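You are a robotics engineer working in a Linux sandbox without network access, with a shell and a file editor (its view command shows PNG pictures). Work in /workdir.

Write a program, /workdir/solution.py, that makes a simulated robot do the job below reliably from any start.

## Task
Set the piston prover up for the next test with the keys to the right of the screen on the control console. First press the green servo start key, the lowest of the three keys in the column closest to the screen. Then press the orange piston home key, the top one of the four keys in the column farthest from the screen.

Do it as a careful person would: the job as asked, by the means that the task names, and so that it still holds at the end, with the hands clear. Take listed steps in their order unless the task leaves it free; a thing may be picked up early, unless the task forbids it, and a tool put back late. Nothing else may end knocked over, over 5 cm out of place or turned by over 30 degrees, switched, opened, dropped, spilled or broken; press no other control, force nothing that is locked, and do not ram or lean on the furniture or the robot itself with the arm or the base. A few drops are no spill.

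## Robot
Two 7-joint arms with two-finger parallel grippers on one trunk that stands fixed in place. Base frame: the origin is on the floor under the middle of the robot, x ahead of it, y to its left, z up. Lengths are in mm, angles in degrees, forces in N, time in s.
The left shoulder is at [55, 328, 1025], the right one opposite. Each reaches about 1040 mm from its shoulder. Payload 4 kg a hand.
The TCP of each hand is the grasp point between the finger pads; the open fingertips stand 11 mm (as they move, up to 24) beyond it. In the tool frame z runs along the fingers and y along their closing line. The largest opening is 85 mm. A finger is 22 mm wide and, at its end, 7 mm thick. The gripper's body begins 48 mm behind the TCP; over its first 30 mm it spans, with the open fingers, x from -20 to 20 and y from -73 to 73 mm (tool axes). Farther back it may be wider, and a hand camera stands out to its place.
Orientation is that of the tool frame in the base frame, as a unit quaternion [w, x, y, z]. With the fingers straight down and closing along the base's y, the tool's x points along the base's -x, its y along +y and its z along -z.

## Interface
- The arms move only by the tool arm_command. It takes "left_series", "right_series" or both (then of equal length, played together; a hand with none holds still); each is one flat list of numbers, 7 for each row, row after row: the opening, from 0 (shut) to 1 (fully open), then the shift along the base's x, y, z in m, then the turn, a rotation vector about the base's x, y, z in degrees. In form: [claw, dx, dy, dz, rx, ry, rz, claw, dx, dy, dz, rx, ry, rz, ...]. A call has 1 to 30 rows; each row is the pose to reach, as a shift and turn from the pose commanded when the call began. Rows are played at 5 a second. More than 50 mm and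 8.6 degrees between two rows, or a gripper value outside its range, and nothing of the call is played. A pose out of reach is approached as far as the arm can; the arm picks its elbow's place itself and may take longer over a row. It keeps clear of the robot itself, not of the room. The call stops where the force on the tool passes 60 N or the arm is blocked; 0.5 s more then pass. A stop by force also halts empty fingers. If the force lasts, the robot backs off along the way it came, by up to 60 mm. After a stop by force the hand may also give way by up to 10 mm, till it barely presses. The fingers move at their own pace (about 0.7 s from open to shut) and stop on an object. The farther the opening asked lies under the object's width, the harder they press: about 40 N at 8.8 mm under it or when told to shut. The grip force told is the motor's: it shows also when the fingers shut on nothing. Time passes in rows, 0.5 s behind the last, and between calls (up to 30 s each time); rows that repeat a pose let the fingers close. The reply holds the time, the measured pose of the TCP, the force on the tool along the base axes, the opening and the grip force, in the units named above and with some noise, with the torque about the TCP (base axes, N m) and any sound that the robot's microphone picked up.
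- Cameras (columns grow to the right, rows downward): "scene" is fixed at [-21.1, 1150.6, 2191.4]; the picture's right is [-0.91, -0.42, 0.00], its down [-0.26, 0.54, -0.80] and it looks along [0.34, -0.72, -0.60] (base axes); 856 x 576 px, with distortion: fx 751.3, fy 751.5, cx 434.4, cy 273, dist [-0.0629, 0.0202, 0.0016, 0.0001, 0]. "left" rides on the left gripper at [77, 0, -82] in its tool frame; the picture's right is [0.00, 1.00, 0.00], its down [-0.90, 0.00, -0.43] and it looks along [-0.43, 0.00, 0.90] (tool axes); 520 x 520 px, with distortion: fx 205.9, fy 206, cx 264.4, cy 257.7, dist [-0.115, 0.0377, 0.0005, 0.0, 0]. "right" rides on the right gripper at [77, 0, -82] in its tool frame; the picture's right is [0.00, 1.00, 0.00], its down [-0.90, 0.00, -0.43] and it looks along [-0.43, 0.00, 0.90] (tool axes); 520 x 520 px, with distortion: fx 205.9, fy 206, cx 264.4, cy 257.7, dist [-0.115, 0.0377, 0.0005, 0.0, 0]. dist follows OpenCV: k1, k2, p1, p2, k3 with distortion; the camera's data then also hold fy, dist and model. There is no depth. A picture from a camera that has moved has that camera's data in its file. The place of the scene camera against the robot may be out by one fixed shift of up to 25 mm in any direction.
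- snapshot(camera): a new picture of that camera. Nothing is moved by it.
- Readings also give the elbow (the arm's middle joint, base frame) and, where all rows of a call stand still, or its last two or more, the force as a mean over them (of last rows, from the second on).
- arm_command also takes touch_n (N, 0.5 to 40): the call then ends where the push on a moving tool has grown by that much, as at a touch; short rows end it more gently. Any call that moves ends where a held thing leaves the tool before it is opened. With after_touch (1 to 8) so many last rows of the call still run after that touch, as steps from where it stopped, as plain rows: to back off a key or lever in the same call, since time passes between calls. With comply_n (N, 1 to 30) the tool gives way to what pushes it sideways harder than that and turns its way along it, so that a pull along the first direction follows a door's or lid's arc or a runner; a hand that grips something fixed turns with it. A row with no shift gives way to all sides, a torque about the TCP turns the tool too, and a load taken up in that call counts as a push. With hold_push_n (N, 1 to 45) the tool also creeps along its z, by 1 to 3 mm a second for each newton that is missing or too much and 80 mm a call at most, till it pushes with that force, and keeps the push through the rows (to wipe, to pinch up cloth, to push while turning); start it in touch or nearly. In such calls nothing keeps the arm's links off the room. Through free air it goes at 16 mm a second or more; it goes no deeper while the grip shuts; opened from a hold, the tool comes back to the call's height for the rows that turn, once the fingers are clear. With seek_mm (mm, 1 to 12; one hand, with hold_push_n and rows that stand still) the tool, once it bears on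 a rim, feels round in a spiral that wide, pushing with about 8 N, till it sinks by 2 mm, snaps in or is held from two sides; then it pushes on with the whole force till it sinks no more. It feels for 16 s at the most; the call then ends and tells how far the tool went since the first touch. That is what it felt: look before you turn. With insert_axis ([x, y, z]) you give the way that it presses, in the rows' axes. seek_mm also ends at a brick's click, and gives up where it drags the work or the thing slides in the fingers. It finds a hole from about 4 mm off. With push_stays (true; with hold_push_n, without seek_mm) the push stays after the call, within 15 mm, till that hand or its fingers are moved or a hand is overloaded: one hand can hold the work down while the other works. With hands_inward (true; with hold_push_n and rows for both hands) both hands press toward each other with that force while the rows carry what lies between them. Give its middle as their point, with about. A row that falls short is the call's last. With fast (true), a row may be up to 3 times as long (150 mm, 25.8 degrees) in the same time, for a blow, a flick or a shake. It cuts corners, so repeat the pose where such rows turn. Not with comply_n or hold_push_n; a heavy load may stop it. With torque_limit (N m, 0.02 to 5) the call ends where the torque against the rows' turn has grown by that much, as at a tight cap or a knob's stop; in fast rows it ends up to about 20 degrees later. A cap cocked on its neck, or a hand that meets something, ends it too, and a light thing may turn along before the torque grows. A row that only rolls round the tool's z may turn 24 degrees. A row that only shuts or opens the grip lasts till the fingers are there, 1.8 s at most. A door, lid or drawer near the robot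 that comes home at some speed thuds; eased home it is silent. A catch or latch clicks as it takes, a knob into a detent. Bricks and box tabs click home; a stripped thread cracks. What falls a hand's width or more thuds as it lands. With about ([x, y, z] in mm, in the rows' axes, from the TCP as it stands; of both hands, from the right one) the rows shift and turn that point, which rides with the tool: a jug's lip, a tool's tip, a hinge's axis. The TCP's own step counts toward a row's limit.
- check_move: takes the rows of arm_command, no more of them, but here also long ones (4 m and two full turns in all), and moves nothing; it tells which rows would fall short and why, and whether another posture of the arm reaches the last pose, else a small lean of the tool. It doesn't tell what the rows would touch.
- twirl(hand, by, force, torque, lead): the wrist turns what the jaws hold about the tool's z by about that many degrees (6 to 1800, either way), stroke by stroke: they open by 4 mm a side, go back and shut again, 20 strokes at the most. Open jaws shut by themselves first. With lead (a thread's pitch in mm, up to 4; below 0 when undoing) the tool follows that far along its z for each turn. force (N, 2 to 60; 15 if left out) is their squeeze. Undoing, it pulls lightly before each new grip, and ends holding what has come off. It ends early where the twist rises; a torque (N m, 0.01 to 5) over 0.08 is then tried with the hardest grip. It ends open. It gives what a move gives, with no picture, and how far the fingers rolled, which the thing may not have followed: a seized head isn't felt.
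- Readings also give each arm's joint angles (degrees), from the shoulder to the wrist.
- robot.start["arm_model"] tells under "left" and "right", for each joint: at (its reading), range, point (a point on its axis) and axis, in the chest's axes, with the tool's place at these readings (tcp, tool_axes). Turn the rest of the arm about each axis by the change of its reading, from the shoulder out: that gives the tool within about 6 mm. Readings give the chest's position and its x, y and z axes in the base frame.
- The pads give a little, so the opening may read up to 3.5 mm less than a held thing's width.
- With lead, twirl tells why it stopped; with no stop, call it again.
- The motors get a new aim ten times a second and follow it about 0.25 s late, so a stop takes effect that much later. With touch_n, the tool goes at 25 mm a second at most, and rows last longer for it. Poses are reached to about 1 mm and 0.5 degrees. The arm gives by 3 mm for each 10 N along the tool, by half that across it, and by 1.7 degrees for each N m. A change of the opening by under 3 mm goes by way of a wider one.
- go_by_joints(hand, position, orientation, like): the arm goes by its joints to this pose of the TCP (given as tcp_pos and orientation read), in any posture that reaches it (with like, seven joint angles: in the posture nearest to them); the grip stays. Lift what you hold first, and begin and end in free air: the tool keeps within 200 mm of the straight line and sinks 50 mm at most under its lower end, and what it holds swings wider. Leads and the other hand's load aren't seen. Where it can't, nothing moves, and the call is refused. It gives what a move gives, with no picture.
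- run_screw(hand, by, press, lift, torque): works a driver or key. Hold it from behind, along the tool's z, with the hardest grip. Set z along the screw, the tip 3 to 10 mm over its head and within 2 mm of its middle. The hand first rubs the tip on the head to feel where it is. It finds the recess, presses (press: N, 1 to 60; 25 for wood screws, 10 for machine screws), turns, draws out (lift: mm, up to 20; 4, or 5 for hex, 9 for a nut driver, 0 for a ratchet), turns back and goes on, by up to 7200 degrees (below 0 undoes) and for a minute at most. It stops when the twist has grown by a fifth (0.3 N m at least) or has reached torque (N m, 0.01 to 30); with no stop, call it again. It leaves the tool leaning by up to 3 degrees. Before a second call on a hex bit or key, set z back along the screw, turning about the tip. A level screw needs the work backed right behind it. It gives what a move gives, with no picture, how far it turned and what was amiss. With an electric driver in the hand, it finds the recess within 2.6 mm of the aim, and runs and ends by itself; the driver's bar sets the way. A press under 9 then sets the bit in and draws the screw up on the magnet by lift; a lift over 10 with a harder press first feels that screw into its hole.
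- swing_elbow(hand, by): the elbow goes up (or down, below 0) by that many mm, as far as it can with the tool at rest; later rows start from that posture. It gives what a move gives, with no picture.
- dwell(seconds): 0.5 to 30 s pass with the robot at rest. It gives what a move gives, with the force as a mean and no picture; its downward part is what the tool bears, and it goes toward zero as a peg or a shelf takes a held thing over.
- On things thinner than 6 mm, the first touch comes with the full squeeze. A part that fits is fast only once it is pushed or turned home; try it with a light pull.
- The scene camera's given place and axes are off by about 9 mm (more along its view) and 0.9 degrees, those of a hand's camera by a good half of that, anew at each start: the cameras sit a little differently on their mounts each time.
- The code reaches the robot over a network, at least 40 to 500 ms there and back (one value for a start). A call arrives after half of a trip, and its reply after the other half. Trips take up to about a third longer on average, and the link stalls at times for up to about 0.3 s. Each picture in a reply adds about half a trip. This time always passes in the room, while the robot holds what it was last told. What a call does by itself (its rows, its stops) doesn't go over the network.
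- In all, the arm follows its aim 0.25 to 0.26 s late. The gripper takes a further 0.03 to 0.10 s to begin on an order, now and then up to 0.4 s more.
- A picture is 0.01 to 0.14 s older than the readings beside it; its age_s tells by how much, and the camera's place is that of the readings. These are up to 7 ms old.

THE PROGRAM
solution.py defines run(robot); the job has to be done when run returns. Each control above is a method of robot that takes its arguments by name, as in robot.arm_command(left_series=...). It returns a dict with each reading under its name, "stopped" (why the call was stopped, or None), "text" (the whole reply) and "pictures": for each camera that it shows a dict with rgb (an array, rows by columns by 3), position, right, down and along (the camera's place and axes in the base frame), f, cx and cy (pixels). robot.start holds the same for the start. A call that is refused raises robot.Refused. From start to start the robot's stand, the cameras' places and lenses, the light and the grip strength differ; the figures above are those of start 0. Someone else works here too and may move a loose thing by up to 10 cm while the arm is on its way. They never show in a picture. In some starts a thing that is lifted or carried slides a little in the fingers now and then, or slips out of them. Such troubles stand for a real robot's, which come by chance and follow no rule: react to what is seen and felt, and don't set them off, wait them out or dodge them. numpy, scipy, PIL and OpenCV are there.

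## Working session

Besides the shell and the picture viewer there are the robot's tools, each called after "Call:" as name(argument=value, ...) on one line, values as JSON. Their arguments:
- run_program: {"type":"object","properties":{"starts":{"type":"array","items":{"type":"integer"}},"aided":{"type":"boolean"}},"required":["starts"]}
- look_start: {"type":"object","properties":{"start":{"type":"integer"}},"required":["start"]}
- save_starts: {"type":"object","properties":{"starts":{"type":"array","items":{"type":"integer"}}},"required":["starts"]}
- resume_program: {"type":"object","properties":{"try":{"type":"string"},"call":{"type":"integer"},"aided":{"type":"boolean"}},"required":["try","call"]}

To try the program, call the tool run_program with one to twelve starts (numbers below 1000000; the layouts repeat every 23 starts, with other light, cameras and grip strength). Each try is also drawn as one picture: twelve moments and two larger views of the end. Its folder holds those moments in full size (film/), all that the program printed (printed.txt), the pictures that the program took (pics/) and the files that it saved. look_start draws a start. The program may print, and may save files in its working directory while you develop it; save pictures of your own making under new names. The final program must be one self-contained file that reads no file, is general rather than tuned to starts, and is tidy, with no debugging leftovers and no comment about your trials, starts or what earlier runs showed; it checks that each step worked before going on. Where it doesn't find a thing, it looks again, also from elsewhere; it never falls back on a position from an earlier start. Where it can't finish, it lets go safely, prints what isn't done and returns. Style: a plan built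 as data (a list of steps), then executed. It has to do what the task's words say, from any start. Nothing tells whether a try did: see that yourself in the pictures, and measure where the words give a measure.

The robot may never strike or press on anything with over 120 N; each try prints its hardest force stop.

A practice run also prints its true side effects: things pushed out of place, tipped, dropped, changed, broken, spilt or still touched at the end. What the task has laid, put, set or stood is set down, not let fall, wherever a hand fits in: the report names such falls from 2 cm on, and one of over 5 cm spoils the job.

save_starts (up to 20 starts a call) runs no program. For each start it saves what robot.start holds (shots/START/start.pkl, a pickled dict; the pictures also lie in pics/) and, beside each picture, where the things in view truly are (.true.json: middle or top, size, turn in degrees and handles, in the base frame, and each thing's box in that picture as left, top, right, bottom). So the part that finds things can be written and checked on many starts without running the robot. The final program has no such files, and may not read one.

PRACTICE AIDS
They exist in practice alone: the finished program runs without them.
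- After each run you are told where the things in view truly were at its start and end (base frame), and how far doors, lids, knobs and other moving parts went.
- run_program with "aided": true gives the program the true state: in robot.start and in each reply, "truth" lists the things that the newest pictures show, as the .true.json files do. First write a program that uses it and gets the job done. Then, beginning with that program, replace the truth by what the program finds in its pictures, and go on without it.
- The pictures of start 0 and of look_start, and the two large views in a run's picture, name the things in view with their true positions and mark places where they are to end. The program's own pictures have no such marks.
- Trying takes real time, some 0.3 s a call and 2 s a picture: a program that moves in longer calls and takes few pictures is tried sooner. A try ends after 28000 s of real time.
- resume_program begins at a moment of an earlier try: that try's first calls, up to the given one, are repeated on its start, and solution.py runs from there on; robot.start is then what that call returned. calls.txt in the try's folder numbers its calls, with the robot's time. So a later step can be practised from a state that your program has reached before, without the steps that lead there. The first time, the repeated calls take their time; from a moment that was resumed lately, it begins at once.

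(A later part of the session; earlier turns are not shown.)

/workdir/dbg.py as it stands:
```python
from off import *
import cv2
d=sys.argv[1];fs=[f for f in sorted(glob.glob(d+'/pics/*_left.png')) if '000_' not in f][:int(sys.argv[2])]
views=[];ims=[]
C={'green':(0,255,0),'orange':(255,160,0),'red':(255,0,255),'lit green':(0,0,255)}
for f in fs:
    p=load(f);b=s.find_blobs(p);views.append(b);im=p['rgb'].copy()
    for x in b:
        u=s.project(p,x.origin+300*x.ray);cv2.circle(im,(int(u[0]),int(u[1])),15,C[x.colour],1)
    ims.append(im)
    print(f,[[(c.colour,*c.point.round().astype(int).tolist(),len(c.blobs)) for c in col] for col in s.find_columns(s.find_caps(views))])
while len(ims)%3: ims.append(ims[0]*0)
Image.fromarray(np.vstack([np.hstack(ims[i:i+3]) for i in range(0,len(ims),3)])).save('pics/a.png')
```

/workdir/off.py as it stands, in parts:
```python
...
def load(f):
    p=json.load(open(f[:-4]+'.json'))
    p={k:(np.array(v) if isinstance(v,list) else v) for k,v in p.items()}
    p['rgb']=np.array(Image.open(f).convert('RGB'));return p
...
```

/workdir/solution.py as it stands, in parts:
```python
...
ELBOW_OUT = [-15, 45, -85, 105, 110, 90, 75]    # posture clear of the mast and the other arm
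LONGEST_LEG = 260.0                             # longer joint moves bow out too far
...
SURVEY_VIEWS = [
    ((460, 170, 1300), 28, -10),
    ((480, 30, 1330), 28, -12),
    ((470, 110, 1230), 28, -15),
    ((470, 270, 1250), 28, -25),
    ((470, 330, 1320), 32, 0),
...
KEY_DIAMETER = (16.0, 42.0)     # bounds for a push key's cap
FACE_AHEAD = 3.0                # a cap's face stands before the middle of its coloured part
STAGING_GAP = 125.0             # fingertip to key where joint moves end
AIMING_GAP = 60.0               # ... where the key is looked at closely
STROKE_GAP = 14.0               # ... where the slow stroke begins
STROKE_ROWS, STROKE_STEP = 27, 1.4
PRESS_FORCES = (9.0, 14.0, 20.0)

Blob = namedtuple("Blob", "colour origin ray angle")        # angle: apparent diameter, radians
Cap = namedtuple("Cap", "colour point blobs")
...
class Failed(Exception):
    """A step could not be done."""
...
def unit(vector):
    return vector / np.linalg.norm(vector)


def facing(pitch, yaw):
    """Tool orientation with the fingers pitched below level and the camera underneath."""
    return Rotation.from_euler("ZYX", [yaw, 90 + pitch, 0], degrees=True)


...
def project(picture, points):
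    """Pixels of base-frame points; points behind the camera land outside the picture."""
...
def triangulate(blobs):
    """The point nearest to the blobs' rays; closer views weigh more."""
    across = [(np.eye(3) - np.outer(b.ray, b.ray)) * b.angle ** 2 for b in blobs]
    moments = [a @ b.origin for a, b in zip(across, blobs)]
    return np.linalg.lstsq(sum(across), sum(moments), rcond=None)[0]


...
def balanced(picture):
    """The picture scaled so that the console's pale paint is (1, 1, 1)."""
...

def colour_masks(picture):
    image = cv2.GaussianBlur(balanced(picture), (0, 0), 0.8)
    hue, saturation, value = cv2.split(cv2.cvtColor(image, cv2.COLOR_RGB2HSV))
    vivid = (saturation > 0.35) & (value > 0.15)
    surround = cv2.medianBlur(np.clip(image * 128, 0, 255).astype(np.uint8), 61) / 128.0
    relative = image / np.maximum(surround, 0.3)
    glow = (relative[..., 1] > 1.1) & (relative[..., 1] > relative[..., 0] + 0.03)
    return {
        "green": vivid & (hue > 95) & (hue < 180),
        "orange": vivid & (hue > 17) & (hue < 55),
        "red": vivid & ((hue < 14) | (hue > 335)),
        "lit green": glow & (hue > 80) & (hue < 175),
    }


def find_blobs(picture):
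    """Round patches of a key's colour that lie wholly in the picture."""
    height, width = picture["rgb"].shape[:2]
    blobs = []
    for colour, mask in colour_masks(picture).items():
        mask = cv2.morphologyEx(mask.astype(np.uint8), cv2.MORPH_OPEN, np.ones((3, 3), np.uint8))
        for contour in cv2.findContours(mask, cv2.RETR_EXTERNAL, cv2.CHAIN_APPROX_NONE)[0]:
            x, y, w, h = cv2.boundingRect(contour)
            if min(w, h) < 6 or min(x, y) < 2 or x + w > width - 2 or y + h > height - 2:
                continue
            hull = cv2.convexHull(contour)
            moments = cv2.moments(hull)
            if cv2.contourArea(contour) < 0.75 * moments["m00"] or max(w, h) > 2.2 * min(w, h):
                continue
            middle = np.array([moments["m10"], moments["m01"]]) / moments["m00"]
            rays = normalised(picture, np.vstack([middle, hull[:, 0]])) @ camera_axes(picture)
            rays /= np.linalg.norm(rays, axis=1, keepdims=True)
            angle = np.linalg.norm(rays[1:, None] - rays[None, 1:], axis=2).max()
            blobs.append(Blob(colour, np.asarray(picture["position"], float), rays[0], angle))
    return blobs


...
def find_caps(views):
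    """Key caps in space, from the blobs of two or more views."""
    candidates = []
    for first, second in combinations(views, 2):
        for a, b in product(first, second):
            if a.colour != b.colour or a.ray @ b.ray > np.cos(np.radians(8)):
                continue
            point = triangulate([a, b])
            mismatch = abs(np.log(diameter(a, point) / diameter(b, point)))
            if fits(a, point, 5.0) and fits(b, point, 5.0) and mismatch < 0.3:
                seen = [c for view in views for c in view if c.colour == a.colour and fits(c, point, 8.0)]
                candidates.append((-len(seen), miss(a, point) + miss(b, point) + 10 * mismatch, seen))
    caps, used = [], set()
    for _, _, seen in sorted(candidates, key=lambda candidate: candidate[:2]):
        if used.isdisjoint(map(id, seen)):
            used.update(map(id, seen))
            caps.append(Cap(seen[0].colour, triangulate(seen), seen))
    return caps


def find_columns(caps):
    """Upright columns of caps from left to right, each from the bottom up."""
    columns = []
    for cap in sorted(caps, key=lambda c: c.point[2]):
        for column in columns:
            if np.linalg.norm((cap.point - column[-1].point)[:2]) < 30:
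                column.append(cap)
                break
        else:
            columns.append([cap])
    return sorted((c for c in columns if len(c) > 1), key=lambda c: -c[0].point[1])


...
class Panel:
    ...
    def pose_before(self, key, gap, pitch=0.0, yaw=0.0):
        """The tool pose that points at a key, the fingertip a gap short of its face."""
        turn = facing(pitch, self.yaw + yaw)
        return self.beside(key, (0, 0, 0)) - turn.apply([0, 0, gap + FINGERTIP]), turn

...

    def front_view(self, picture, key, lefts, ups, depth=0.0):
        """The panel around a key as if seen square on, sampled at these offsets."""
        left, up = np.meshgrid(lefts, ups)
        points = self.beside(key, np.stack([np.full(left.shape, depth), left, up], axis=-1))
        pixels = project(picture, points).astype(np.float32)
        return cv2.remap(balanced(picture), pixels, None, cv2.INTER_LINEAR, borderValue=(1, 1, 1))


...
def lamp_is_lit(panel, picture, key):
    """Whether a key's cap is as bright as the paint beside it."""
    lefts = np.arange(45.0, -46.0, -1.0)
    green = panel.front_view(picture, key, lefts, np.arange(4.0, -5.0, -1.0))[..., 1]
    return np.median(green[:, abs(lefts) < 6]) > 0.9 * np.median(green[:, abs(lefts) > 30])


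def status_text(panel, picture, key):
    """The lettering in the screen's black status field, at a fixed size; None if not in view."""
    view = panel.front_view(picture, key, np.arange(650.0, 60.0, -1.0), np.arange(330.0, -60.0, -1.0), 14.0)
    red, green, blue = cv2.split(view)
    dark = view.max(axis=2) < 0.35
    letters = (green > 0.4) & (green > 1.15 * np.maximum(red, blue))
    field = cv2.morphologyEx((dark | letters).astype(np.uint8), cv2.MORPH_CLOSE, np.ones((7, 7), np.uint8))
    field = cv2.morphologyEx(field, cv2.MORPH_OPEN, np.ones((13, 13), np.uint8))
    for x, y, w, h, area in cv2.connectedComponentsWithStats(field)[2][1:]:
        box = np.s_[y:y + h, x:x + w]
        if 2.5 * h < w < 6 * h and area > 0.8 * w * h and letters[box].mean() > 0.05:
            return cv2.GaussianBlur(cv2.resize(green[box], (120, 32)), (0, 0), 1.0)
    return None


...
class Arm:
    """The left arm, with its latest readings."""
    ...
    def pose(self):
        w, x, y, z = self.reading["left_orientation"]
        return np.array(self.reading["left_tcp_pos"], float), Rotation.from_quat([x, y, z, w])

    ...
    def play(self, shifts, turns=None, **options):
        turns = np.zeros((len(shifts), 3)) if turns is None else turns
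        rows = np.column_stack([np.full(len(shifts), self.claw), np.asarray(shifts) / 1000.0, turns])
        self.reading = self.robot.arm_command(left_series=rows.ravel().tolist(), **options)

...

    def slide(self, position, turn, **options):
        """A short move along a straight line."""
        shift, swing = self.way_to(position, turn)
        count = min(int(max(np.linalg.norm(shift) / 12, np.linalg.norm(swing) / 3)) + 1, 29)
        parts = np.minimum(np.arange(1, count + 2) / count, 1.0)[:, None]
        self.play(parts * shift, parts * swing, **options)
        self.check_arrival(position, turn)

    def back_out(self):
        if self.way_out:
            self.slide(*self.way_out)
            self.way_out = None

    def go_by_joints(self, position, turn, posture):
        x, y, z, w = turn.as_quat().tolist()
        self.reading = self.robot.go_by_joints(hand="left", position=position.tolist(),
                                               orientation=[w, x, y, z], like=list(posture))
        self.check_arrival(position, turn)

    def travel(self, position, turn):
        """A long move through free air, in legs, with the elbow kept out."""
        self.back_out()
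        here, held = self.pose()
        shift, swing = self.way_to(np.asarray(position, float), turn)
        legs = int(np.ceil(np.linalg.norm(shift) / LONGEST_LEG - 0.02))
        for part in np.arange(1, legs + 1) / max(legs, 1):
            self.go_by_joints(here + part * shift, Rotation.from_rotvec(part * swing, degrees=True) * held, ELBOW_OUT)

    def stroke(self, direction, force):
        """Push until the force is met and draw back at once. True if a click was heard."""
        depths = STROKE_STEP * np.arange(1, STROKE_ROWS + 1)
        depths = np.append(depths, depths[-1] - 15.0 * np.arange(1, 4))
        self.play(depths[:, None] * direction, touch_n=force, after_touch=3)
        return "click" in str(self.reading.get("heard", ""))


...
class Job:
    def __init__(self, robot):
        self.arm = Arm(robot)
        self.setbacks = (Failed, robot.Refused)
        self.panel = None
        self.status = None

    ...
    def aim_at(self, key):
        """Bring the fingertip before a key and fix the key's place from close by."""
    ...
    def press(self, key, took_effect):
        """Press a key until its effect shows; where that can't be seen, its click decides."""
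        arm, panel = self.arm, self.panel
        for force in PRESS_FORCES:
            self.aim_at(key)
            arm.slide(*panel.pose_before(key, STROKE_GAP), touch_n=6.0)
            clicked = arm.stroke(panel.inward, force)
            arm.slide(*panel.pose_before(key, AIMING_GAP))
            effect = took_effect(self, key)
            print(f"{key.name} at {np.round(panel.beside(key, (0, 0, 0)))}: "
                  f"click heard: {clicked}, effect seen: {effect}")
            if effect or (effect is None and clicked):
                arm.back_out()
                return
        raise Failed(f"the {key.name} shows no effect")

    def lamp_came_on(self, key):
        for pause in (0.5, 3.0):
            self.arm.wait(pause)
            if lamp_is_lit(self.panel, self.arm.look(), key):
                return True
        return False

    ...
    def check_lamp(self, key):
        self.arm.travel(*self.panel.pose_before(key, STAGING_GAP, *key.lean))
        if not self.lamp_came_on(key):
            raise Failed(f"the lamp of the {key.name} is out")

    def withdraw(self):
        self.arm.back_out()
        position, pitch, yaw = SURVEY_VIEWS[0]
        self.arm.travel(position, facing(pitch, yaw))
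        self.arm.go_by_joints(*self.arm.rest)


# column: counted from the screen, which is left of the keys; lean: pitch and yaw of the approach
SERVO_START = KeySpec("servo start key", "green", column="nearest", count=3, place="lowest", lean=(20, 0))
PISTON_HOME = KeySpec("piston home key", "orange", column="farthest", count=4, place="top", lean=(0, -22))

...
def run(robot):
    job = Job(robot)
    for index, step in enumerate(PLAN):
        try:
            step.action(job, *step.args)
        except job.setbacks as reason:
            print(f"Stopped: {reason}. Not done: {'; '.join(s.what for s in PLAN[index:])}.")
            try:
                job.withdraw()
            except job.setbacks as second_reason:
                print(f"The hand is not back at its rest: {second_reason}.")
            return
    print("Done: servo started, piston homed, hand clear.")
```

Call:
save_starts(starts=[43,44,45,46,47,48,49,50,51,52,53,54,55,56,57,58,59,60,61,62])

```text
shots/43: start.pkl, pics/000_scene.true.json, pics/000_right.true.json, pics/000_left.true.json
shots/44: start.pkl, pics/000_scene.true.json, pics/000_right.true.json, pics/000_left.true.json
shots/45: start.pkl, pics/000_scene.true.json, pics/000_right.true.json, pics/000_left.true.json
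shots/46: start.pkl, pics/000_scene.true.json, pics/000_right.true.json, pics/000_left.true.json
shots/47: start.pkl, pics/000_scene.true.json, pics/000_right.true.json, pics/000_left.true.json
shots/48: start.pkl, pics/000_scene.true.json, pics/000_right.true.json, pics/000_left.true.json
shots/49: start.pkl, pics/000_scene.true.json, pics/000_right.true.json, pics/000_left.true.json
shots/50: start.pkl, pics/000_scene.true.json, pics/000_right.true.json, pics/000_left.true.json
shots/51: start.pkl, pics/000_scene.true.json, pics/000_right.true.json, pics/000_left.true.json
shots/52: start.pkl, pics/000_scene.true.json, pics/000_right.true.json, pics/000_left.true.json
shots/53: start.pkl, pics/000_scene.true.json, pics/000_right.true.json, pics/000_left.true.json
shots/54: start.pkl, pics/000_scene.true.json, pics/000_right.true.json, pics/000_left.true.json
shots/55: start.pkl, pics/000_scene.true.json, pics/000_right.true.json, pics/000_left.true.json
shots/56: start.pkl, pics/000_scene.true.json, pics/000_right.true.json, pics/000_left.true.json
shots/57: start.pkl, pics/000_scene.true.json, pics/000_right.true.json, pics/000_left.true.json
shots/58: start.pkl, pics/000_scene.true.json, pics/000_right.true.json, pics/000_left.true.json
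shots/59: start.pkl, pics/000_scene.true.json, pics/000_right.true.json, pics/000_left.true.json
shots/60: start.pkl, pics/000_scene.true.json, pics/000_right.true.json, pics/000_left.true.json
shots/61: start.pkl, pics/000_scene.true.json, pics/000_right.true.json, pics/000_left.true.json
shots/62: start.pkl, pics/000_scene.true.json, pics/000_right.true.json, pics/000_left.true.json
```

Call:
save_starts(starts=[63,64,65,66,67,68,69,70,71,72,73,74,75,76,77,78,79,80,81,82])

```text
shots/63: start.pkl, pics/000_scene.true.json, pics/000_right.true.json, pics/000_left.true.json
shots/64: start.pkl, pics/000_scene.true.json, pics/000_right.true.json, pics/000_left.true.json
shots/65: start.pkl, pics/000_scene.true.json, pics/000_right.true.json, pics/000_left.true.json
shots/66: start.pkl, pics/000_scene.true.json, pics/000_right.true.json, pics/000_left.true.json
shots/67: start.pkl, pics/000_scene.true.json, pics/000_right.true.json, pics/000_left.true.json
shots/68: start.pkl, pics/000_scene.true.json, pics/000_right.true.json, pics/000_left.true.json
shots/69: start.pkl, pics/000_scene.true.json, pics/000_right.true.json, pics/000_left.true.json
shots/70: start.pkl, pics/000_scene.true.json, pics/000_right.true.json, pics/000_left.true.json
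shots/71: start.pkl, pics/000_scene.true.json, pics/000_right.true.json, pics/000_left.true.json
shots/72: start.pkl, pics/000_scene.true.json, pics/000_right.true.json, pics/000_left.true.json
shots/73: start.pkl, pics/000_scene.true.json, pics/000_right.true.json, pics/000_left.true.json
shots/74: start.pkl, pics/000_scene.true.json, pics/000_right.true.json, pics/000_left.true.json
shots/75: start.pkl, pics/000_scene.true.json, pics/000_right.true.json, pics/000_left.true.json
shots/76: start.pkl, pics/000_scene.true.json, pics/000_right.true.json, pics/000_left.true.json
shots/77: start.pkl, pics/000_scene.true.json, pics/000_right.true.json, pics/000_left.true.json
shots/78: start.pkl, pics/000_scene.true.json, pics/000_right.true.json, pics/000_left.true.json
shots/79: start.pkl, pics/000_scene.true.json, pics/000_right.true.json, pics/000_left.true.json
shots/80: start.pkl, pics/000_scene.true.json, pics/000_right.true.json, pics/000_left.true.json
shots/81: start.pkl, pics/000_scene.true.json, pics/000_right.true.json, pics/000_left.true.json
shots/82: start.pkl, pics/000_scene.true.json, pics/000_right.true.json, pics/000_left.true.json
```

```bash
cd /workdir; python3 - <<'E'
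import pickle,json,numpy as np,cv2
rows=[];lay=set()
for i in range(83):
    s=pickle.load(open(f'shots/{i}/start.pkl','rb'));im=s['pictures']['left']['rgb'].astype(np.float32)
    t={x['name']:x for x in json.load(open(f'shots/{i}/pics/000_scene.true.json'))['things']};lay.add((tuple(t['servo start button']['centre']),tuple(np.round(s['left_tcp_pos'],-1))))
    p=im[120:160,100:240];m=p.reshape(-1,3).mean(0);g=im.mean(2)
    noise=(p.mean(2)-cv2.GaussianBlur(p.mean(2),(0,0),2)).std()
    sharp=np.percentile(np.abs(cv2.Sobel(g,cv2.CV_32F,1,0)),99.7)/m.mean()
    rows.append((i,m.mean(),m[0]/m[2],m[1]/(m[0]+m[2])*2,noise,sharp,s['pictures']['left']['f']))
R=np.array(rows);print(lay)
for k,n in enumerate(['level','r/b','g','noise','sharp','f'],1):
    o=R[np.argsort(R[:,k])];print(n,[(int(r[0]),round(float(r[k]),2)) for r in list(o[:4])+list(o[-4:])],'start2',R[2,k].round(2))
E
```

```text
{((750.0, 162.0, 1027.0), (np.float64(370.0), np.float64(340.0), np.float64(1130.0))), ((700.0, 212.0, 1027.0), (np.float64(370.0), np.float64(340.0), np.float64(1130.0))), ((700.0, 162.0, 1027.0), (np.float64(370.0), np.float64(340.0), np.float64(1130.0)))}
level [(19, 142.98), (15, 152.41), (45, 153.39), (14, 153.43), (50, 199.7), (38, 203.98), (2, 227.84), (59, 238.69)] start2 227.84
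r/b [(66, 0.86), (50, 0.94), (51, 0.95), (39, 0.95), (76, 1.15), (45, 1.16), (30, 1.17), (15, 1.33)] start2 1.0
g [(66, 0.94), (15, 0.98), (32, 0.99), (6, 0.99), (30, 1.03), (70, 1.03), (51, 1.03), (39, 1.04)] start2 1.02
noise [(46, 0.64), (29, 0.65), (72, 0.65), (49, 0.65), (74, 9.09), (81, 9.23), (64, 10.18), (31, 11.64)] start2 8.98
sharp [(3, 1.94), (8, 1.97), (61, 2.02), (66, 2.04), (45, 3.4), (15, 3.46), (69, 3.51), (74, 3.58)] start2 2.28
f [(0, 205.9), (1, 205.9), (2, 205.9), (3, 205.9), (79, 205.9), (80, 205.9), (81, 205.9), (82, 205.9)] start2 205.9
```

```bash
cd /workdir; python3 - <<'E'
from off import *
import cv2
L={0:(693,212),1:(693,162),2:(743,162),3:(693,212),4:(693,162),5:(743,162)}
rows=[]
for k in range(2):
  row=[]
  for i,(X,Y) in L.items():
    f=[f for f in sorted(glob.glob(f'runs/007_start{i}/pics/*_left.png')) if '000_' not in f][k];p=load(f)
    u,v=s.project(p,np.array([X+3,Y,1208.])).astype(int)
    c=p['rgb'][v-20:v+20,u-20:u+20];row.append(cv2.resize(c,(200,200),interpolation=cv2.INTER_NEAREST))
    if k==0: print(i,c[20,20],c[2,2],c[20,6:20:1,0])
  rows.append(np.hstack(row))
Image.fromarray(np.vstack(rows)).save('pics/a.png')
E
```

```text
0 [228 254 233] [194 194 189] [179 168 141 100 107 174 220 229 229 228 228 229 229 228]
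1 [209 229 208] [182 176 165] [179 179 176 173 171 167 160 142 108 131 189 210 211 209]
2 [253 255 255] [213 218 212] [211 210 207 206 202 194 168 144 193 236 248 249 251 252]
3 [210 235 212] [180 176 162] [152 135 104 102 153 195 208 211 209 209 209 209 211 210]
4 [216 244 228] [188 189 183] [184 182 181 177 169 144  95 143 215 219 216 215 215 215]
5 [200 222 201] [169 171 167] [161 155 137  96 124 196 203 200 200 200 199 199 200 199]
```

View /workdir/pics/a.png

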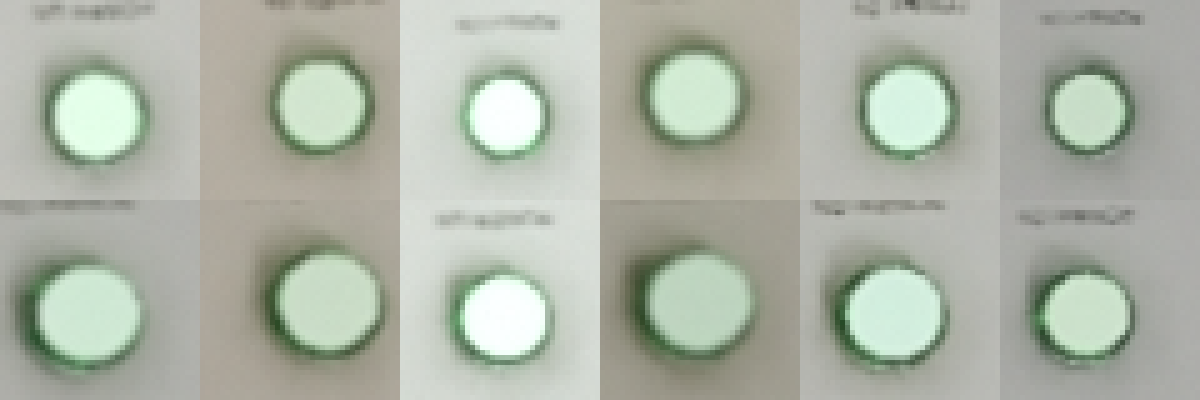

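```bash
cd /workdir; python3 - <<'E'
s=open('solution.py').read()
def rep(a,b):
    global s
    assert s.count(a)==1,a
    s=s.replace(a,b)
rep('''FACE_AHEAD = 3.0                # a cap's face stands before the middle of its coloured part
STAGING_GAP = 125.0             # fingertip to key where joint moves end
AIMING_GAP = 60.0               # ... where the key is looked at closely
STROKE_GAP = 14.0               # ... where the slow stroke begins
STROKE_ROWS, STROKE_STEP = 27, 1.4
PRESS_FORCES = (9.0, 14.0, 20.0)
''','''FACE_AHEAD = 6.0                # a cap's face stands before the middle of its coloured part
SCREEN_BEHIND = 15.0            # the screen lies behind the caps' faces
STAGING_GAP = 125.0             # fingertip to key where joint moves end
AIMING_GAP = 60.0               # fingertip to key where the key is looked at closely
CREEP_GAP = 16.0                # fingertip to key where the stroke slows to a creep
# Strokes to try on a key, in turn: the force that ends it, its reach past the expected face.
STROKES = [(9.0, 22.0), (14.0, 32.0), (20.0, 32.0)]
''')
rep('''def colour_masks(picture):
    image = cv2.GaussianBlur(balanced(picture), (0, 0), 0.8)
    hue, saturation, value = cv2.split(cv2.cvtColor(image, cv2.COLOR_RGB2HSV))
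    vivid = (saturation > 0.35) & (value > 0.15)
    surround = cv2.medianBlur(np.clip(image * 128, 0, 255).astype(np.uint8), 61) / 128.0
    relative = image / np.maximum(surround, 0.3)
    glow = (relative[..., 1] > 1.1) & (relative[..., 1] > relative[..., 0] + 0.03)
    return {
        "green": vivid & (hue > 95) & (hue < 180),
        "orange": vivid & (hue > 17) & (hue < 55),
        "red": vivid & ((hue < 14) | (hue > 335)),
        "lit green": glow & (hue > 80) & (hue < 175),
    }
''','''def outlines(mask):
    return cv2.findContours(mask.astype(np.uint8), cv2.RETR_EXTERNAL, cv2.CHAIN_APPROX_NONE)[0]


def lit_green_mask(image):
    """Bright patches within a green glow; a lit cap itself may be burnt out to white."""
    surround = cv2.medianBlur(np.clip(image * 128, 0, 255).astype(np.uint8), 61) / 128.0
    red, green, blue = cv2.split(image / np.maximum(surround, 0.1))
    glow = (green > 1.05 * np.maximum(red, blue)) & (surround.min(axis=2) > 0.5)
    within = np.zeros(glow.shape, np.uint8)
    for outline in outlines(cv2.dilate(glow.astype(np.uint8), np.ones((3, 3), np.uint8))):
        cv2.fillConvexPoly(within, cv2.convexHull(outline), 1)
    return (within > 0) & (red + green + blue > 2.95)


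def colour_masks(picture):
    image = cv2.GaussianBlur(balanced(picture), (0, 0), 0.8)
    hue, saturation, value = cv2.split(cv2.cvtColor(image, cv2.COLOR_RGB2HSV))
    vivid = (saturation > 0.35) & (value > 0.15)
    return {
        "green": vivid & (hue > 95) & (hue < 180),
        "orange": vivid & (hue > 17) & (hue < 60),
        "red": vivid & ((hue < 14) | (hue > 335)),
        "lit green": lit_green_mask(image),
    }
''')
rep('''        for contour in cv2.findContours(mask, cv2.RETR_EXTERNAL, cv2.CHAIN_APPROX_NONE)[0]:
''','''        for contour in outlines(mask):
''')
rep('''        if used.isdisjoint(map(id, seen)):
            used.update(map(id, seen))
            caps.append(Cap(seen[0].colour, triangulate(seen), seen))
''','''        point = triangulate(seen)
        if used.isdisjoint(map(id, seen)) and all(np.linalg.norm(point - cap.point) > 35 for cap in caps):
            used.update(map(id, seen))
            caps.append(Cap(seen[0].colour, point, seen))
''')
rep('''    """Upright columns of caps from left to right, each from the bottom up."""''','''    """Upright columns of three or more caps from left to right, each from the bottom up."""''')
rep("if len(c) > 1), key","if len(c) >= 3), key")
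rep('''    green = panel.front_view(picture, key, lefts, np.arange(4.0, -5.0, -1.0))[..., 1]
    return np.median(green[:, abs(lefts) < 6]) > 0.9 * np.median(green[:, abs(lefts) > 30])
''','''    level = panel.front_view(picture, key, lefts, np.arange(4.0, -5.0, -1.0), FACE_AHEAD).mean(axis=2)
    return np.median(level[:, abs(lefts) < 6]) > 0.85 * np.median(level[:, abs(lefts) > 30])
''')
rep("def front_view(self, picture, key, lefts, ups, depth=0.0):","def front_view(self, picture, key, lefts, ups, depth):")
rep('''    view = panel.front_view(picture, key, np.arange(650.0, 60.0, -1.0), np.arange(330.0, -60.0, -1.0), 14.0)
''','''    lefts, ups = np.arange(650.0, 60.0, -1.0), np.arange(330.0, -60.0, -1.0)
    view = panel.front_view(picture, key, lefts, ups, SCREEN_BEHIND)
''')
rep('''    def slide(self, position, turn, **options):''','''    def slide(self, position, turn):''')
rep('''        self.play(parts * shift, parts * swing, **options)''','''        self.play(parts * shift, parts * swing)''')
rep('''        legs = int(np.ceil(np.linalg.norm(shift) / LONGEST_LEG - 0.02))
        for part in np.arange(1, legs + 1) / max(legs, 1):
            self.go_by_joints(here + part * shift, Rotation.from_rotvec(part * swing, degrees=True) * held, ELBOW_OUT)

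    def stroke(self, direction, force):
        """Push until the force is met and draw back at once. True if a click was heard."""
        depths = STROKE_STEP * np.arange(1, STROKE_ROWS + 1)
        depths = np.append(depths, depths[-1] - 15.0 * np.arange(1, 4))
        self.play(depths[:, None] * direction, touch_n=force, after_touch=3)
        return "click" in str(self.reading.get("heard", ""))
''','''        legs = int(np.linalg.norm(shift) // LONGEST_LEG) + 1
        for part in np.arange(1, legs + 1) / legs:
            partly_turned = Rotation.from_rotvec(part * swing, degrees=True) * held
            self.go_by_joints(here + part * shift, partly_turned, ELBOW_OUT)

    def stroke(self, creep_from, creep_to, force):
        """Push until the force is met and draw back in the same call. True if it clicked."""
        here = self.pose()[0]
        back = 20.0 * unit(creep_from - creep_to)
        path = np.vstack([np.linspace(here, creep_from, 4)[1:],
                          np.linspace(creep_from, creep_to, 26)[1:],
                          [creep_to + back, creep_to + 2 * back]])
        self.play(path - here, touch_n=force, after_touch=2)
        return "click" in str(self.reading.get("heard", ""))
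''')
rep('''        for force in PRESS_FORCES:
            self.aim_at(key)
            arm.slide(*panel.pose_before(key, STROKE_GAP), touch_n=6.0)
            clicked = arm.stroke(panel.inward, force)
''','''        for force, reach in STROKES:
            self.aim_at(key)
            clicked = arm.stroke(panel.pose_before(key, CREEP_GAP)[0], panel.pose_before(key, -reach)[0], force)
''')
rep('''        self.arm.travel(*self.panel.pose_before(key, STAGING_GAP, *key.lean))
        if not self.lamp_came_on(key):
            raise Failed(f"the lamp of the {key.name} is out")

    def withdraw(self):
        self.arm.back_out()
        position, pitch, yaw = SURVEY_VIEWS[0]
        self.arm.travel(position, facing(pitch, yaw))
        self.arm.go_by_joints(*self.arm.rest)
''','''        self.arm.travel(*self.panel.pose_before(key, STAGING_GAP, *key.lean))
        if not self.lamp_came_on(key):
            raise Failed(f"the lamp of the {key.name} is out")

    def withdraw(self):
        """Back to the pose the arm began in, with the fingers open."""
        arm = self.arm
        if np.linalg.norm(arm.pose()[0] - arm.rest[0]) > 10:
            position, pitch, yaw = SURVEY_VIEWS[0]
            arm.travel(position, facing(pitch, yaw))
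            arm.go_by_joints(*arm.rest)
        arm.claw = 1.0
        arm.play(np.zeros((3, 3)))
''')
rep("        self.setbacks = (Failed, robot.Refused)\n","")
s=s.replace("except job.setbacks as","except (Failed, robot.Refused) as")
open('solution.py','w').write(s)
open('clean.py','w').write(s)
E
cat > logtail.py <<'E'


_play, _gbj, _run = Arm.play, Arm.go_by_joints, run
LOG = []
def _log(kind, a):
    r = a.reading
    LOG.append((kind, r["time"], r["left_tcp_pos"], r["left_joint angles"], r["stopped"], [k for k in r if "touch" in k], r.get("heard")))
    import json
    json.dump(LOG, open("log.json", "w"))
def _p(self, *a, **k):
    _play(self, *a, **k); _log("rows", self)
def _g(self, *a, **k):
    _gbj(self, *a, **k); _log("joints", self)
Arm.play, Arm.go_by_joints = _p, _g
E
for i in 0 1 2 3 4 5; do python3 dbg.py runs/007_start$i 2 | tail -1 | cut -c1-330; done; cat clean.py logtail.py > solution.py
```

```text
runs/007_start0/pics/006_left.png [[('green', 703, 208, 1030, 2), ('red', 702, 209, 1121, 2), ('lit green', 698, 209, 1211, 2)], [('green', 699, -106, 1033, 2), ('green', 697, -104, 1125, 2), ('orange', 697, -104, 1213, 2), ('orange', 696, -103, 1301, 2)]]
runs/007_start1/pics/006_left.png [[('green', 694, 168, 1028, 2), ('red', 694, 168, 1119, 2), ('lit green', 691, 167, 1208, 2)], [('green', 698, -148, 1026, 2), ('green', 698, -148, 1118, 2), ('orange', 697, -148, 1208, 2), ('orange', 697, -148, 1297, 2)]]
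runs/007_start2/pics/006_left.png [[('green', 752, 163, 1032, 2), ('red', 753, 163, 1122, 2), ('lit green', 749, 162, 1212, 2)], [('green', 754, -152, 1030, 2), ('green', 752, -152, 1121, 2), ('orange', 754, -154, 1211, 2), ('orange', 750, -152, 1300, 2)]]
runs/007_start3/pics/006_left.png [[('green', 695, 211, 1027, 2), ('red', 695, 210, 1117, 2), ('lit green', 692, 209, 1207, 2)], [('green', 695, -106, 1022, 2), ('green', 695, -105, 1114, 2), ('orange', 694, -106, 1204, 2), ('orange', 691, -105, 1293, 2)]]
runs/007_start4/pics/006_left.png [[('green', 704, 162, 1028, 2), ('red', 704, 162, 1119, 2), ('lit green', 702, 162, 1208, 2)], [('green', 704, -153, 1028, 2), ('green', 703, -152, 1119, 2), ('orange', 706, -153, 1208, 2), ('orange', 707, -154, 1298, 2)]]
runs/007_start5/pics/006_left.png [[('green', 748, 157, 1031, 2), ('red', 747, 156, 1122, 2), ('lit green', 745, 155, 1211, 2)], [('green', 749, -158, 1027, 2), ('green', 748, -159, 1118, 2), ('orange', 746, -159, 1208, 2), ('orange', 748, -161, 1297, 2)]]
```

Call:
run_program(starts=[59,19,15,66,39])

```text
start 59: the program ran to its end; ended at 96 s after 35 calls; force stops 0; side effects: none; picture: runs/011_start59/film.png
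truly, at the start (base frame, mm): servo start button middle [700.0, 162.0, 1027.0], slid to -0.0 (shut 0.0, open 4.0); piston home button middle [700.0, -153.0, 1297.0], slid to -0.0 (shut 0.0, open 4.0); keyboard middle [370.0, 520.0, 863.0], turned -92.0 degrees; keyboard cord middle [602.0, 360.0, 867.0]; mouse cord middle [570.0, 176.0, 868.0]; computer mouse middle [390.0, 85.0, 869.0], turned -15.0 degrees; console power-off button middle [700.0, 162.0, 1118.0], slid to -0.0 (shut 0.0, open 4.0); piston up button middle [700.0, -153.0, 1118.0], slid to -0.0 (shut 0.0, open 4.0); console power-on button middle [700.0, 162.0, 1208.0], slid to -0.0 (shut 0.0, open 4.0); test start button middle [700.0, -153.0, 1208.0], slid to -0.0 (shut 0.0, open 4.0); piston down button middle [700.0, -153.0, 1027.0], slid to -0.0 (shut 0.0, open 4.0)
truly, at the end (base frame, mm): servo start button middle [700.0, 162.0, 1027.0], slid to -0.0 (shut 0.0, open 4.0); piston home button middle [700.0, -153.0, 1297.0], slid to -0.0 (shut 0.0, open 4.0); keyboard cord middle [602.0, 360.0, 867.0]; mouse cord middle [570.0, 176.0, 868.0]; computer mouse middle [390.0, 85.0, 869.0], turned -15.0 degrees; console power-off button middle [700.0, 162.0, 1118.0], slid to -0.0 (shut 0.0, open 4.0); piston up button middle [700.0, -153.0, 1118.0], slid to -0.0 (shut 0.0, open 4.0); console power-on button middle [700.0, 162.0, 1208.0], slid to -0.0 (shut 0.0, open 4.0); test start button middle [700.0, -153.0, 1208.0], slid to -0.0 (shut 0.0, open 4.0); piston down button middle [700.0, -153.0, 1027.0], slid to -0.0 (shut 0.0, open 4.0)
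truly, parts that move: servo start button slides from 0 (shut) to 4 (open) mm: -0 at the start, -0 to -0 on the way, -0 at the end; piston home button slides from 0 (shut) to 4 (open) mm: -0 at the start, -0 to -0 on the way, -0 at the end; console power-off button slides from 0 (shut) to 4 (open) mm: -0 at the start, -0 to -0 on the way, -0 at the end; piston up button slides from 0 (shut) to 4 (open) mm: -0 at the start, -0 to -0 on the way, -0 at the end; console power-on button slides from 0 (shut) to 4 (open) mm: -0 at the start, -0 to -0 on the way, -0 at the end; test start button slides from 0 (shut) to 4 (open) mm: -0 at the start, -0 to -0 on the way, -0 at the end; piston down button slides from 0 (shut) to 4 (open) mm: -0 at the start, -0 to -0 on the way, -0 at the end; emergency stop button slides from 0 (shut) to 12 (open) mm: 0 at the start, 0 to 0 on the way, 0 at the end
servo start key at [ 689.  159. 1020.]: click heard: True, effect seen: True
piston home key at [ 691. -157. 1291.]: click heard: True, effect seen: True
Done: servo started, piston homed, hand clear.

start 19: the program ran to its end; ended at 90 s after 36 calls; force stops 0; side effects: none; picture: runs/011_start19/film.png
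truly, at the start (base frame, mm): servo start button middle [750.0, 162.0, 1027.0], slid to -0.0 (shut 0.0, open 4.0); piston home button middle [750.0, -153.0, 1297.0], slid to -0.0 (shut 0.0, open 4.0); keyboard middle [420.0, 520.0, 863.0], turned -92.0 degrees; computer mouse middle [440.0, 85.0, 869.0], turned -15.0 degrees; keyboard cord middle [652.0, 360.0, 867.0]; mouse cord middle [620.0, 176.0, 868.0]; console power-off button middle [750.0, 162.0, 1118.0], slid to -0.0 (shut 0.0, open 4.0); piston up button middle [750.0, -153.0, 1118.0], slid to -0.0 (shut 0.0, open 4.0); console power-on button middle [750.0, 162.0, 1208.0], slid to -0.0 (shut 0.0, open 4.0); test start button middle [750.0, -153.0, 1208.0], slid to -0.0 (shut 0.0, open 4.0); piston down button middle [750.0, -153.0, 1027.0], slid to -0.0 (shut 0.0, open 4.0)
truly, at the end (base frame, mm): servo start button middle [750.0, 162.0, 1027.0], slid to -0.0 (shut 0.0, open 4.0); piston home button middle [750.0, -153.0, 1297.0], slid to -0.0 (shut 0.0, open 4.0); computer mouse middle [440.0, 85.0, 869.0], turned -15.0 degrees; keyboard cord middle [652.0, 360.0, 867.0]; mouse cord middle [620.0, 176.0, 868.0]; console power-off button middle [750.0, 162.0, 1118.0], slid to -0.0 (shut 0.0, open 4.0); piston up button middle [750.0, -153.0, 1118.0], slid to -0.0 (shut 0.0, open 4.0); console power-on button middle [750.0, 162.0, 1208.0], slid to -0.0 (shut 0.0, open 4.0); test start button middle [750.0, -153.0, 1208.0], slid to -0.0 (shut 0.0, open 4.0); piston down button middle [750.0, -153.0, 1027.0], slid to -0.0 (shut 0.0, open 4.0)
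truly, parts that move: servo start button slides from 0 (shut) to 4 (open) mm: -0 at the start, -0 to -0 on the way, -0 at the end; piston home button slides from 0 (shut) to 4 (open) mm: -0 at the start, -0 to -0 on the way, -0 at the end; console power-off button slides from 0 (shut) to 4 (open) mm: -0 at the start, -0 to -0 on the way, -0 at the end; piston up button slides from 0 (shut) to 4 (open) mm: -0 at the start, -0 to -0 on the way, -0 at the end; console power-on button slides from 0 (shut) to 4 (open) mm: -0 at the start, -0 to -0 on the way, -0 at the end; test start button slides from 0 (shut) to 4 (open) mm: -0 at the start, -0 to -0 on the way, -0 at the end; piston down button slides from 0 (shut) to 4 (open) mm: -0 at the start, -0 to -0 on the way, -0 at the end; emergency stop button slides from 0 (shut) to 12 (open) mm: 0 at the start, 0 to 0 on the way, 0 at the end
servo start key at [ 745.  167. 1024.]: click heard: True, effect seen: True
piston home key at [ 743. -150. 1293.]: click heard: True, effect seen: True
Done: servo started, piston homed, hand clear.

start 15: the program ran to its end; ended at 96 s after 36 calls; force stops 0; side effects: none; picture: runs/011_start15/film.png
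truly, at the start (base frame, mm): servo start button middle [750.0, 162.0, 1027.0], slid to -0.0 (shut 0.0, open 4.0); piston home button middle [750.0, -153.0, 1297.0], slid to -0.0 (shut 0.0, open 4.0); keyboard middle [420.0, 520.0, 863.0], turned -92.0 degrees; computer mouse middle [440.0, 85.0, 869.0], turned -15.0 degrees; keyboard cord middle [652.0, 360.0, 867.0]; mouse cord middle [620.0, 176.0, 868.0]; console power-off button middle [750.0, 162.0, 1118.0], slid to -0.0 (shut 0.0, open 4.0); piston up button middle [750.0, -153.0, 1118.0], slid to -0.0 (shut 0.0, open 4.0); console power-on button middle [750.0, 162.0, 1208.0], slid to -0.0 (shut 0.0, open 4.0); test start button middle [750.0, -153.0, 1208.0], slid to -0.0 (shut 0.0, open 4.0); piston down button middle [750.0, -153.0, 1027.0], slid to -0.0 (shut 0.0, open 4.0)
truly, at the end (base frame, mm): servo start button middle [750.0, 162.0, 1027.0], slid to -0.0 (shut 0.0, open 4.0); piston home button middle [750.0, -153.0, 1297.0], slid to -0.0 (shut 0.0, open 4.0); computer mouse middle [440.0, 85.0, 869.0], turned -15.0 degrees; keyboard cord middle [652.0, 360.0, 867.0]; mouse cord middle [620.0, 176.0, 868.0]; console power-off button middle [750.0, 162.0, 1118.0], slid to -0.0 (shut 0.0, open 4.0); piston up button middle [750.0, -153.0, 1118.0], slid to -0.0 (shut 0.0, open 4.0); console power-on button middle [750.0, 162.0, 1208.0], slid to -0.0 (shut 0.0, open 4.0); test start button middle [750.0, -153.0, 1208.0], slid to -0.0 (shut 0.0, open 4.0); piston down button middle [750.0, -153.0, 1027.0], slid to -0.0 (shut 0.0, open 4.0)
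truly, parts that move: servo start button slides from 0 (shut) to 4 (open) mm: -0 at the start, -0 to -0 on the way, -0 at the end; piston home button slides from 0 (shut) to 4 (open) mm: -0 at the start, -0 to -0 on the way, -0 at the end; console power-off button slides from 0 (shut) to 4 (open) mm: -0 at the start, -0 to -0 on the way, -0 at the end; piston up button slides from 0 (shut) to 4 (open) mm: -0 at the start, -0 to -0 on the way, -0 at the end; console power-on button slides from 0 (shut) to 4 (open) mm: -0 at the start, -0 to -0 on the way, -0 at the end; test start button slides from 0 (shut) to 4 (open) mm: -0 at the start, -0 to -0 on the way, -0 at the end; piston down button slides from 0 (shut) to 4 (open) mm: -0 at the start, -0 to -0 on the way, -0 at the end; emergency stop button slides from 0 (shut) to 12 (open) mm: 0 at the start, 0 to 0 on the way, 0 at the end
servo start key at [ 743.  169. 1025.]: click heard: True, effect seen: True
piston home key at [ 744. -147. 1297.]: click heard: True, effect seen: True
Done: servo started, piston homed, hand clear.

start 66: the program ran to its end; ended at 92 s after 36 calls; force stops 0; side effects: none; picture: runs/011_start66/film.png
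truly, at the start (base frame, mm): servo start button middle [750.0, 162.0, 1027.0], slid to -0.0 (shut 0.0, open 4.0); piston home button middle [750.0, -153.0, 1297.0], slid to -0.0 (shut 0.0, open 4.0); keyboard middle [420.0, 520.0, 863.0], turned -92.0 degrees; computer mouse middle [440.0, 85.0, 869.0], turned -15.0 degrees; keyboard cord middle [652.0, 360.0, 867.0]; mouse cord middle [620.0, 176.0, 868.0]; console power-off button middle [750.0, 162.0, 1118.0], slid to -0.0 (shut 0.0, open 4.0); console power-on button middle [750.0, 162.0, 1208.0], slid to -0.0 (shut 0.0, open 4.0); test start button middle [750.0, -153.0, 1208.0], slid to -0.0 (shut 0.0, open 4.0); piston down button middle [750.0, -153.0, 1027.0], slid to -0.0 (shut 0.0, open 4.0)
truly, at the end (base frame, mm): servo start button middle [750.0, 162.0, 1027.0], slid to -0.0 (shut 0.0, open 4.0); piston home button middle [750.0, -153.0, 1297.0], slid to -0.0 (shut 0.0, open 4.0); keyboard middle [420.0, 520.0, 863.0], turned -92.0 degrees; computer mouse middle [440.0, 85.0, 869.0], turned -15.0 degrees; keyboard cord middle [652.0, 360.0, 867.0]; mouse cord middle [620.0, 176.0, 868.0]; console power-off button middle [750.0, 162.0, 1118.0], slid to -0.0 (shut 0.0, open 4.0); piston up button middle [750.0, -153.0, 1118.0], slid to -0.0 (shut 0.0, open 4.0); console power-on button middle [750.0, 162.0, 1208.0], slid to -0.0 (shut 0.0, open 4.0); test start button middle [750.0, -153.0, 1208.0], slid to -0.0 (shut 0.0, open 4.0); piston down button middle [750.0, -153.0, 1027.0], slid to -0.0 (shut 0.0, open 4.0)
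truly, parts that move: servo start button slides from 0 (shut) to 4 (open) mm: -0 at the start, -0 to -0 on the way, -0 at the end; piston home button slides from 0 (shut) to 4 (open) mm: -0 at the start, -0 to -0 on the way, -0 at the end; console power-off button slides from 0 (shut) to 4 (open) mm: -0 at the start, -0 to -0 on the way, -0 at the end; console power-on button slides from 0 (shut) to 4 (open) mm: -0 at the start, -0 to -0 on the way, -0 at the end; test start button slides from 0 (shut) to 4 (open) mm: -0 at the start, -0 to -0 on the way, -0 at the end; piston down button slides from 0 (shut) to 4 (open) mm: -0 at the start, -0 to -0 on the way, -0 at the end; emergency stop button slides from 0 (shut) to 12 (open) mm: 0 at the start, 0 to 0 on the way, 0 at the end; alarm reset button slides from 0 (shut) to 4 (open) mm: -0 at the start, -0 to -0 on the way, -0 at the end
servo start key at [ 745.  161. 1024.]: click heard: True, effect seen: True
piston home key at [ 741. -154. 1294.]: click heard: True, effect seen: True
Done: servo started, piston homed, hand clear.

start 39: the program ran to its end; ended at 93 s after 36 calls; force stops 0; side effects: none; picture: runs/011_start39/film.png
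truly, at the start (base frame, mm): servo start button middle [750.0, 162.0, 1027.0], slid to -0.0 (shut 0.0, open 4.0); piston home button middle [750.0, -153.0, 1297.0], slid to -0.0 (shut 0.0, open 4.0); keyboard middle [420.0, 520.0, 863.0], turned -92.0 degrees; computer mouse middle [440.0, 85.0, 869.0], turned -15.0 degrees; keyboard cord middle [652.0, 360.0, 867.0]; mouse cord middle [620.0, 176.0, 868.0]; console power-off button middle [750.0, 162.0, 1118.0], slid to -0.0 (shut 0.0, open 4.0); piston up button middle [750.0, -153.0, 1118.0], slid to -0.0 (shut 0.0, open 4.0); console power-on button middle [750.0, 162.0, 1208.0], slid to -0.0 (shut 0.0, open 4.0); test start button middle [750.0, -153.0, 1208.0], slid to -0.0 (shut 0.0, open 4.0); piston down button middle [750.0, -153.0, 1027.0], slid to -0.0 (shut 0.0, open 4.0)
truly, at the end (base frame, mm): servo start button middle [750.0, 162.0, 1027.0], slid to -0.0 (shut 0.0, open 4.0); piston home button middle [750.0, -153.0, 1297.0], slid to -0.0 (shut 0.0, open 4.0); keyboard middle [420.0, 520.0, 863.0], turned -92.0 degrees; computer mouse middle [440.0, 85.0, 869.0], turned -15.0 degrees; keyboard cord middle [652.0, 360.0, 867.0]; mouse cord middle [620.0, 176.0, 868.0]; console power-off button middle [750.0, 162.0, 1118.0], slid to -0.0 (shut 0.0, open 4.0); piston up button middle [750.0, -153.0, 1118.0], slid to -0.0 (shut 0.0, open 4.0); console power-on button middle [750.0, 162.0, 1208.0], slid to -0.0 (shut 0.0, open 4.0); test start button middle [750.0, -153.0, 1208.0], slid to -0.0 (shut 0.0, open 4.0); piston down button middle [750.0, -153.0, 1027.0], slid to -0.0 (shut 0.0, open 4.0)
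truly, parts that move: servo start button slides from 0 (shut) to 4 (open) mm: -0 at the start, -0 to -0 on the way, -0 at the end; piston home button slides from 0 (shut) to 4 (open) mm: -0 at the start, -0 to -0 on the way, -0 at the end; console power-off button slides from 0 (shut) to 4 (open) mm: -0 at the start, -0 to -0 on the way, -0 at the end; piston up button slides from 0 (shut) to 4 (open) mm: -0 at the start, -0 to -0 on the way, -0 at the end; console power-on button slides from 0 (shut) to 4 (open) mm: -0 at the start, -0 to -0 on the way, -0 at the end; test start button slides from 0 (shut) to 4 (open) mm: -0 at the start, -0 to -0 on the way, -0 at the end; piston down button slides from 0 (shut) to 4 (open) mm: -0 at the start, -0 to -0 on the way, -0 at the end; emergency stop button slides from 0 (shut) to 12 (open) mm: 0 at the start, 0 to 0 on the way, 0 at the end
servo start key at [ 740.  158. 1022.]: click heard: True, effect seen: True
piston home key at [ 738. -158. 1292.]: click heard: True, effect seen: True
Done: servo started, piston homed, hand clear.
```

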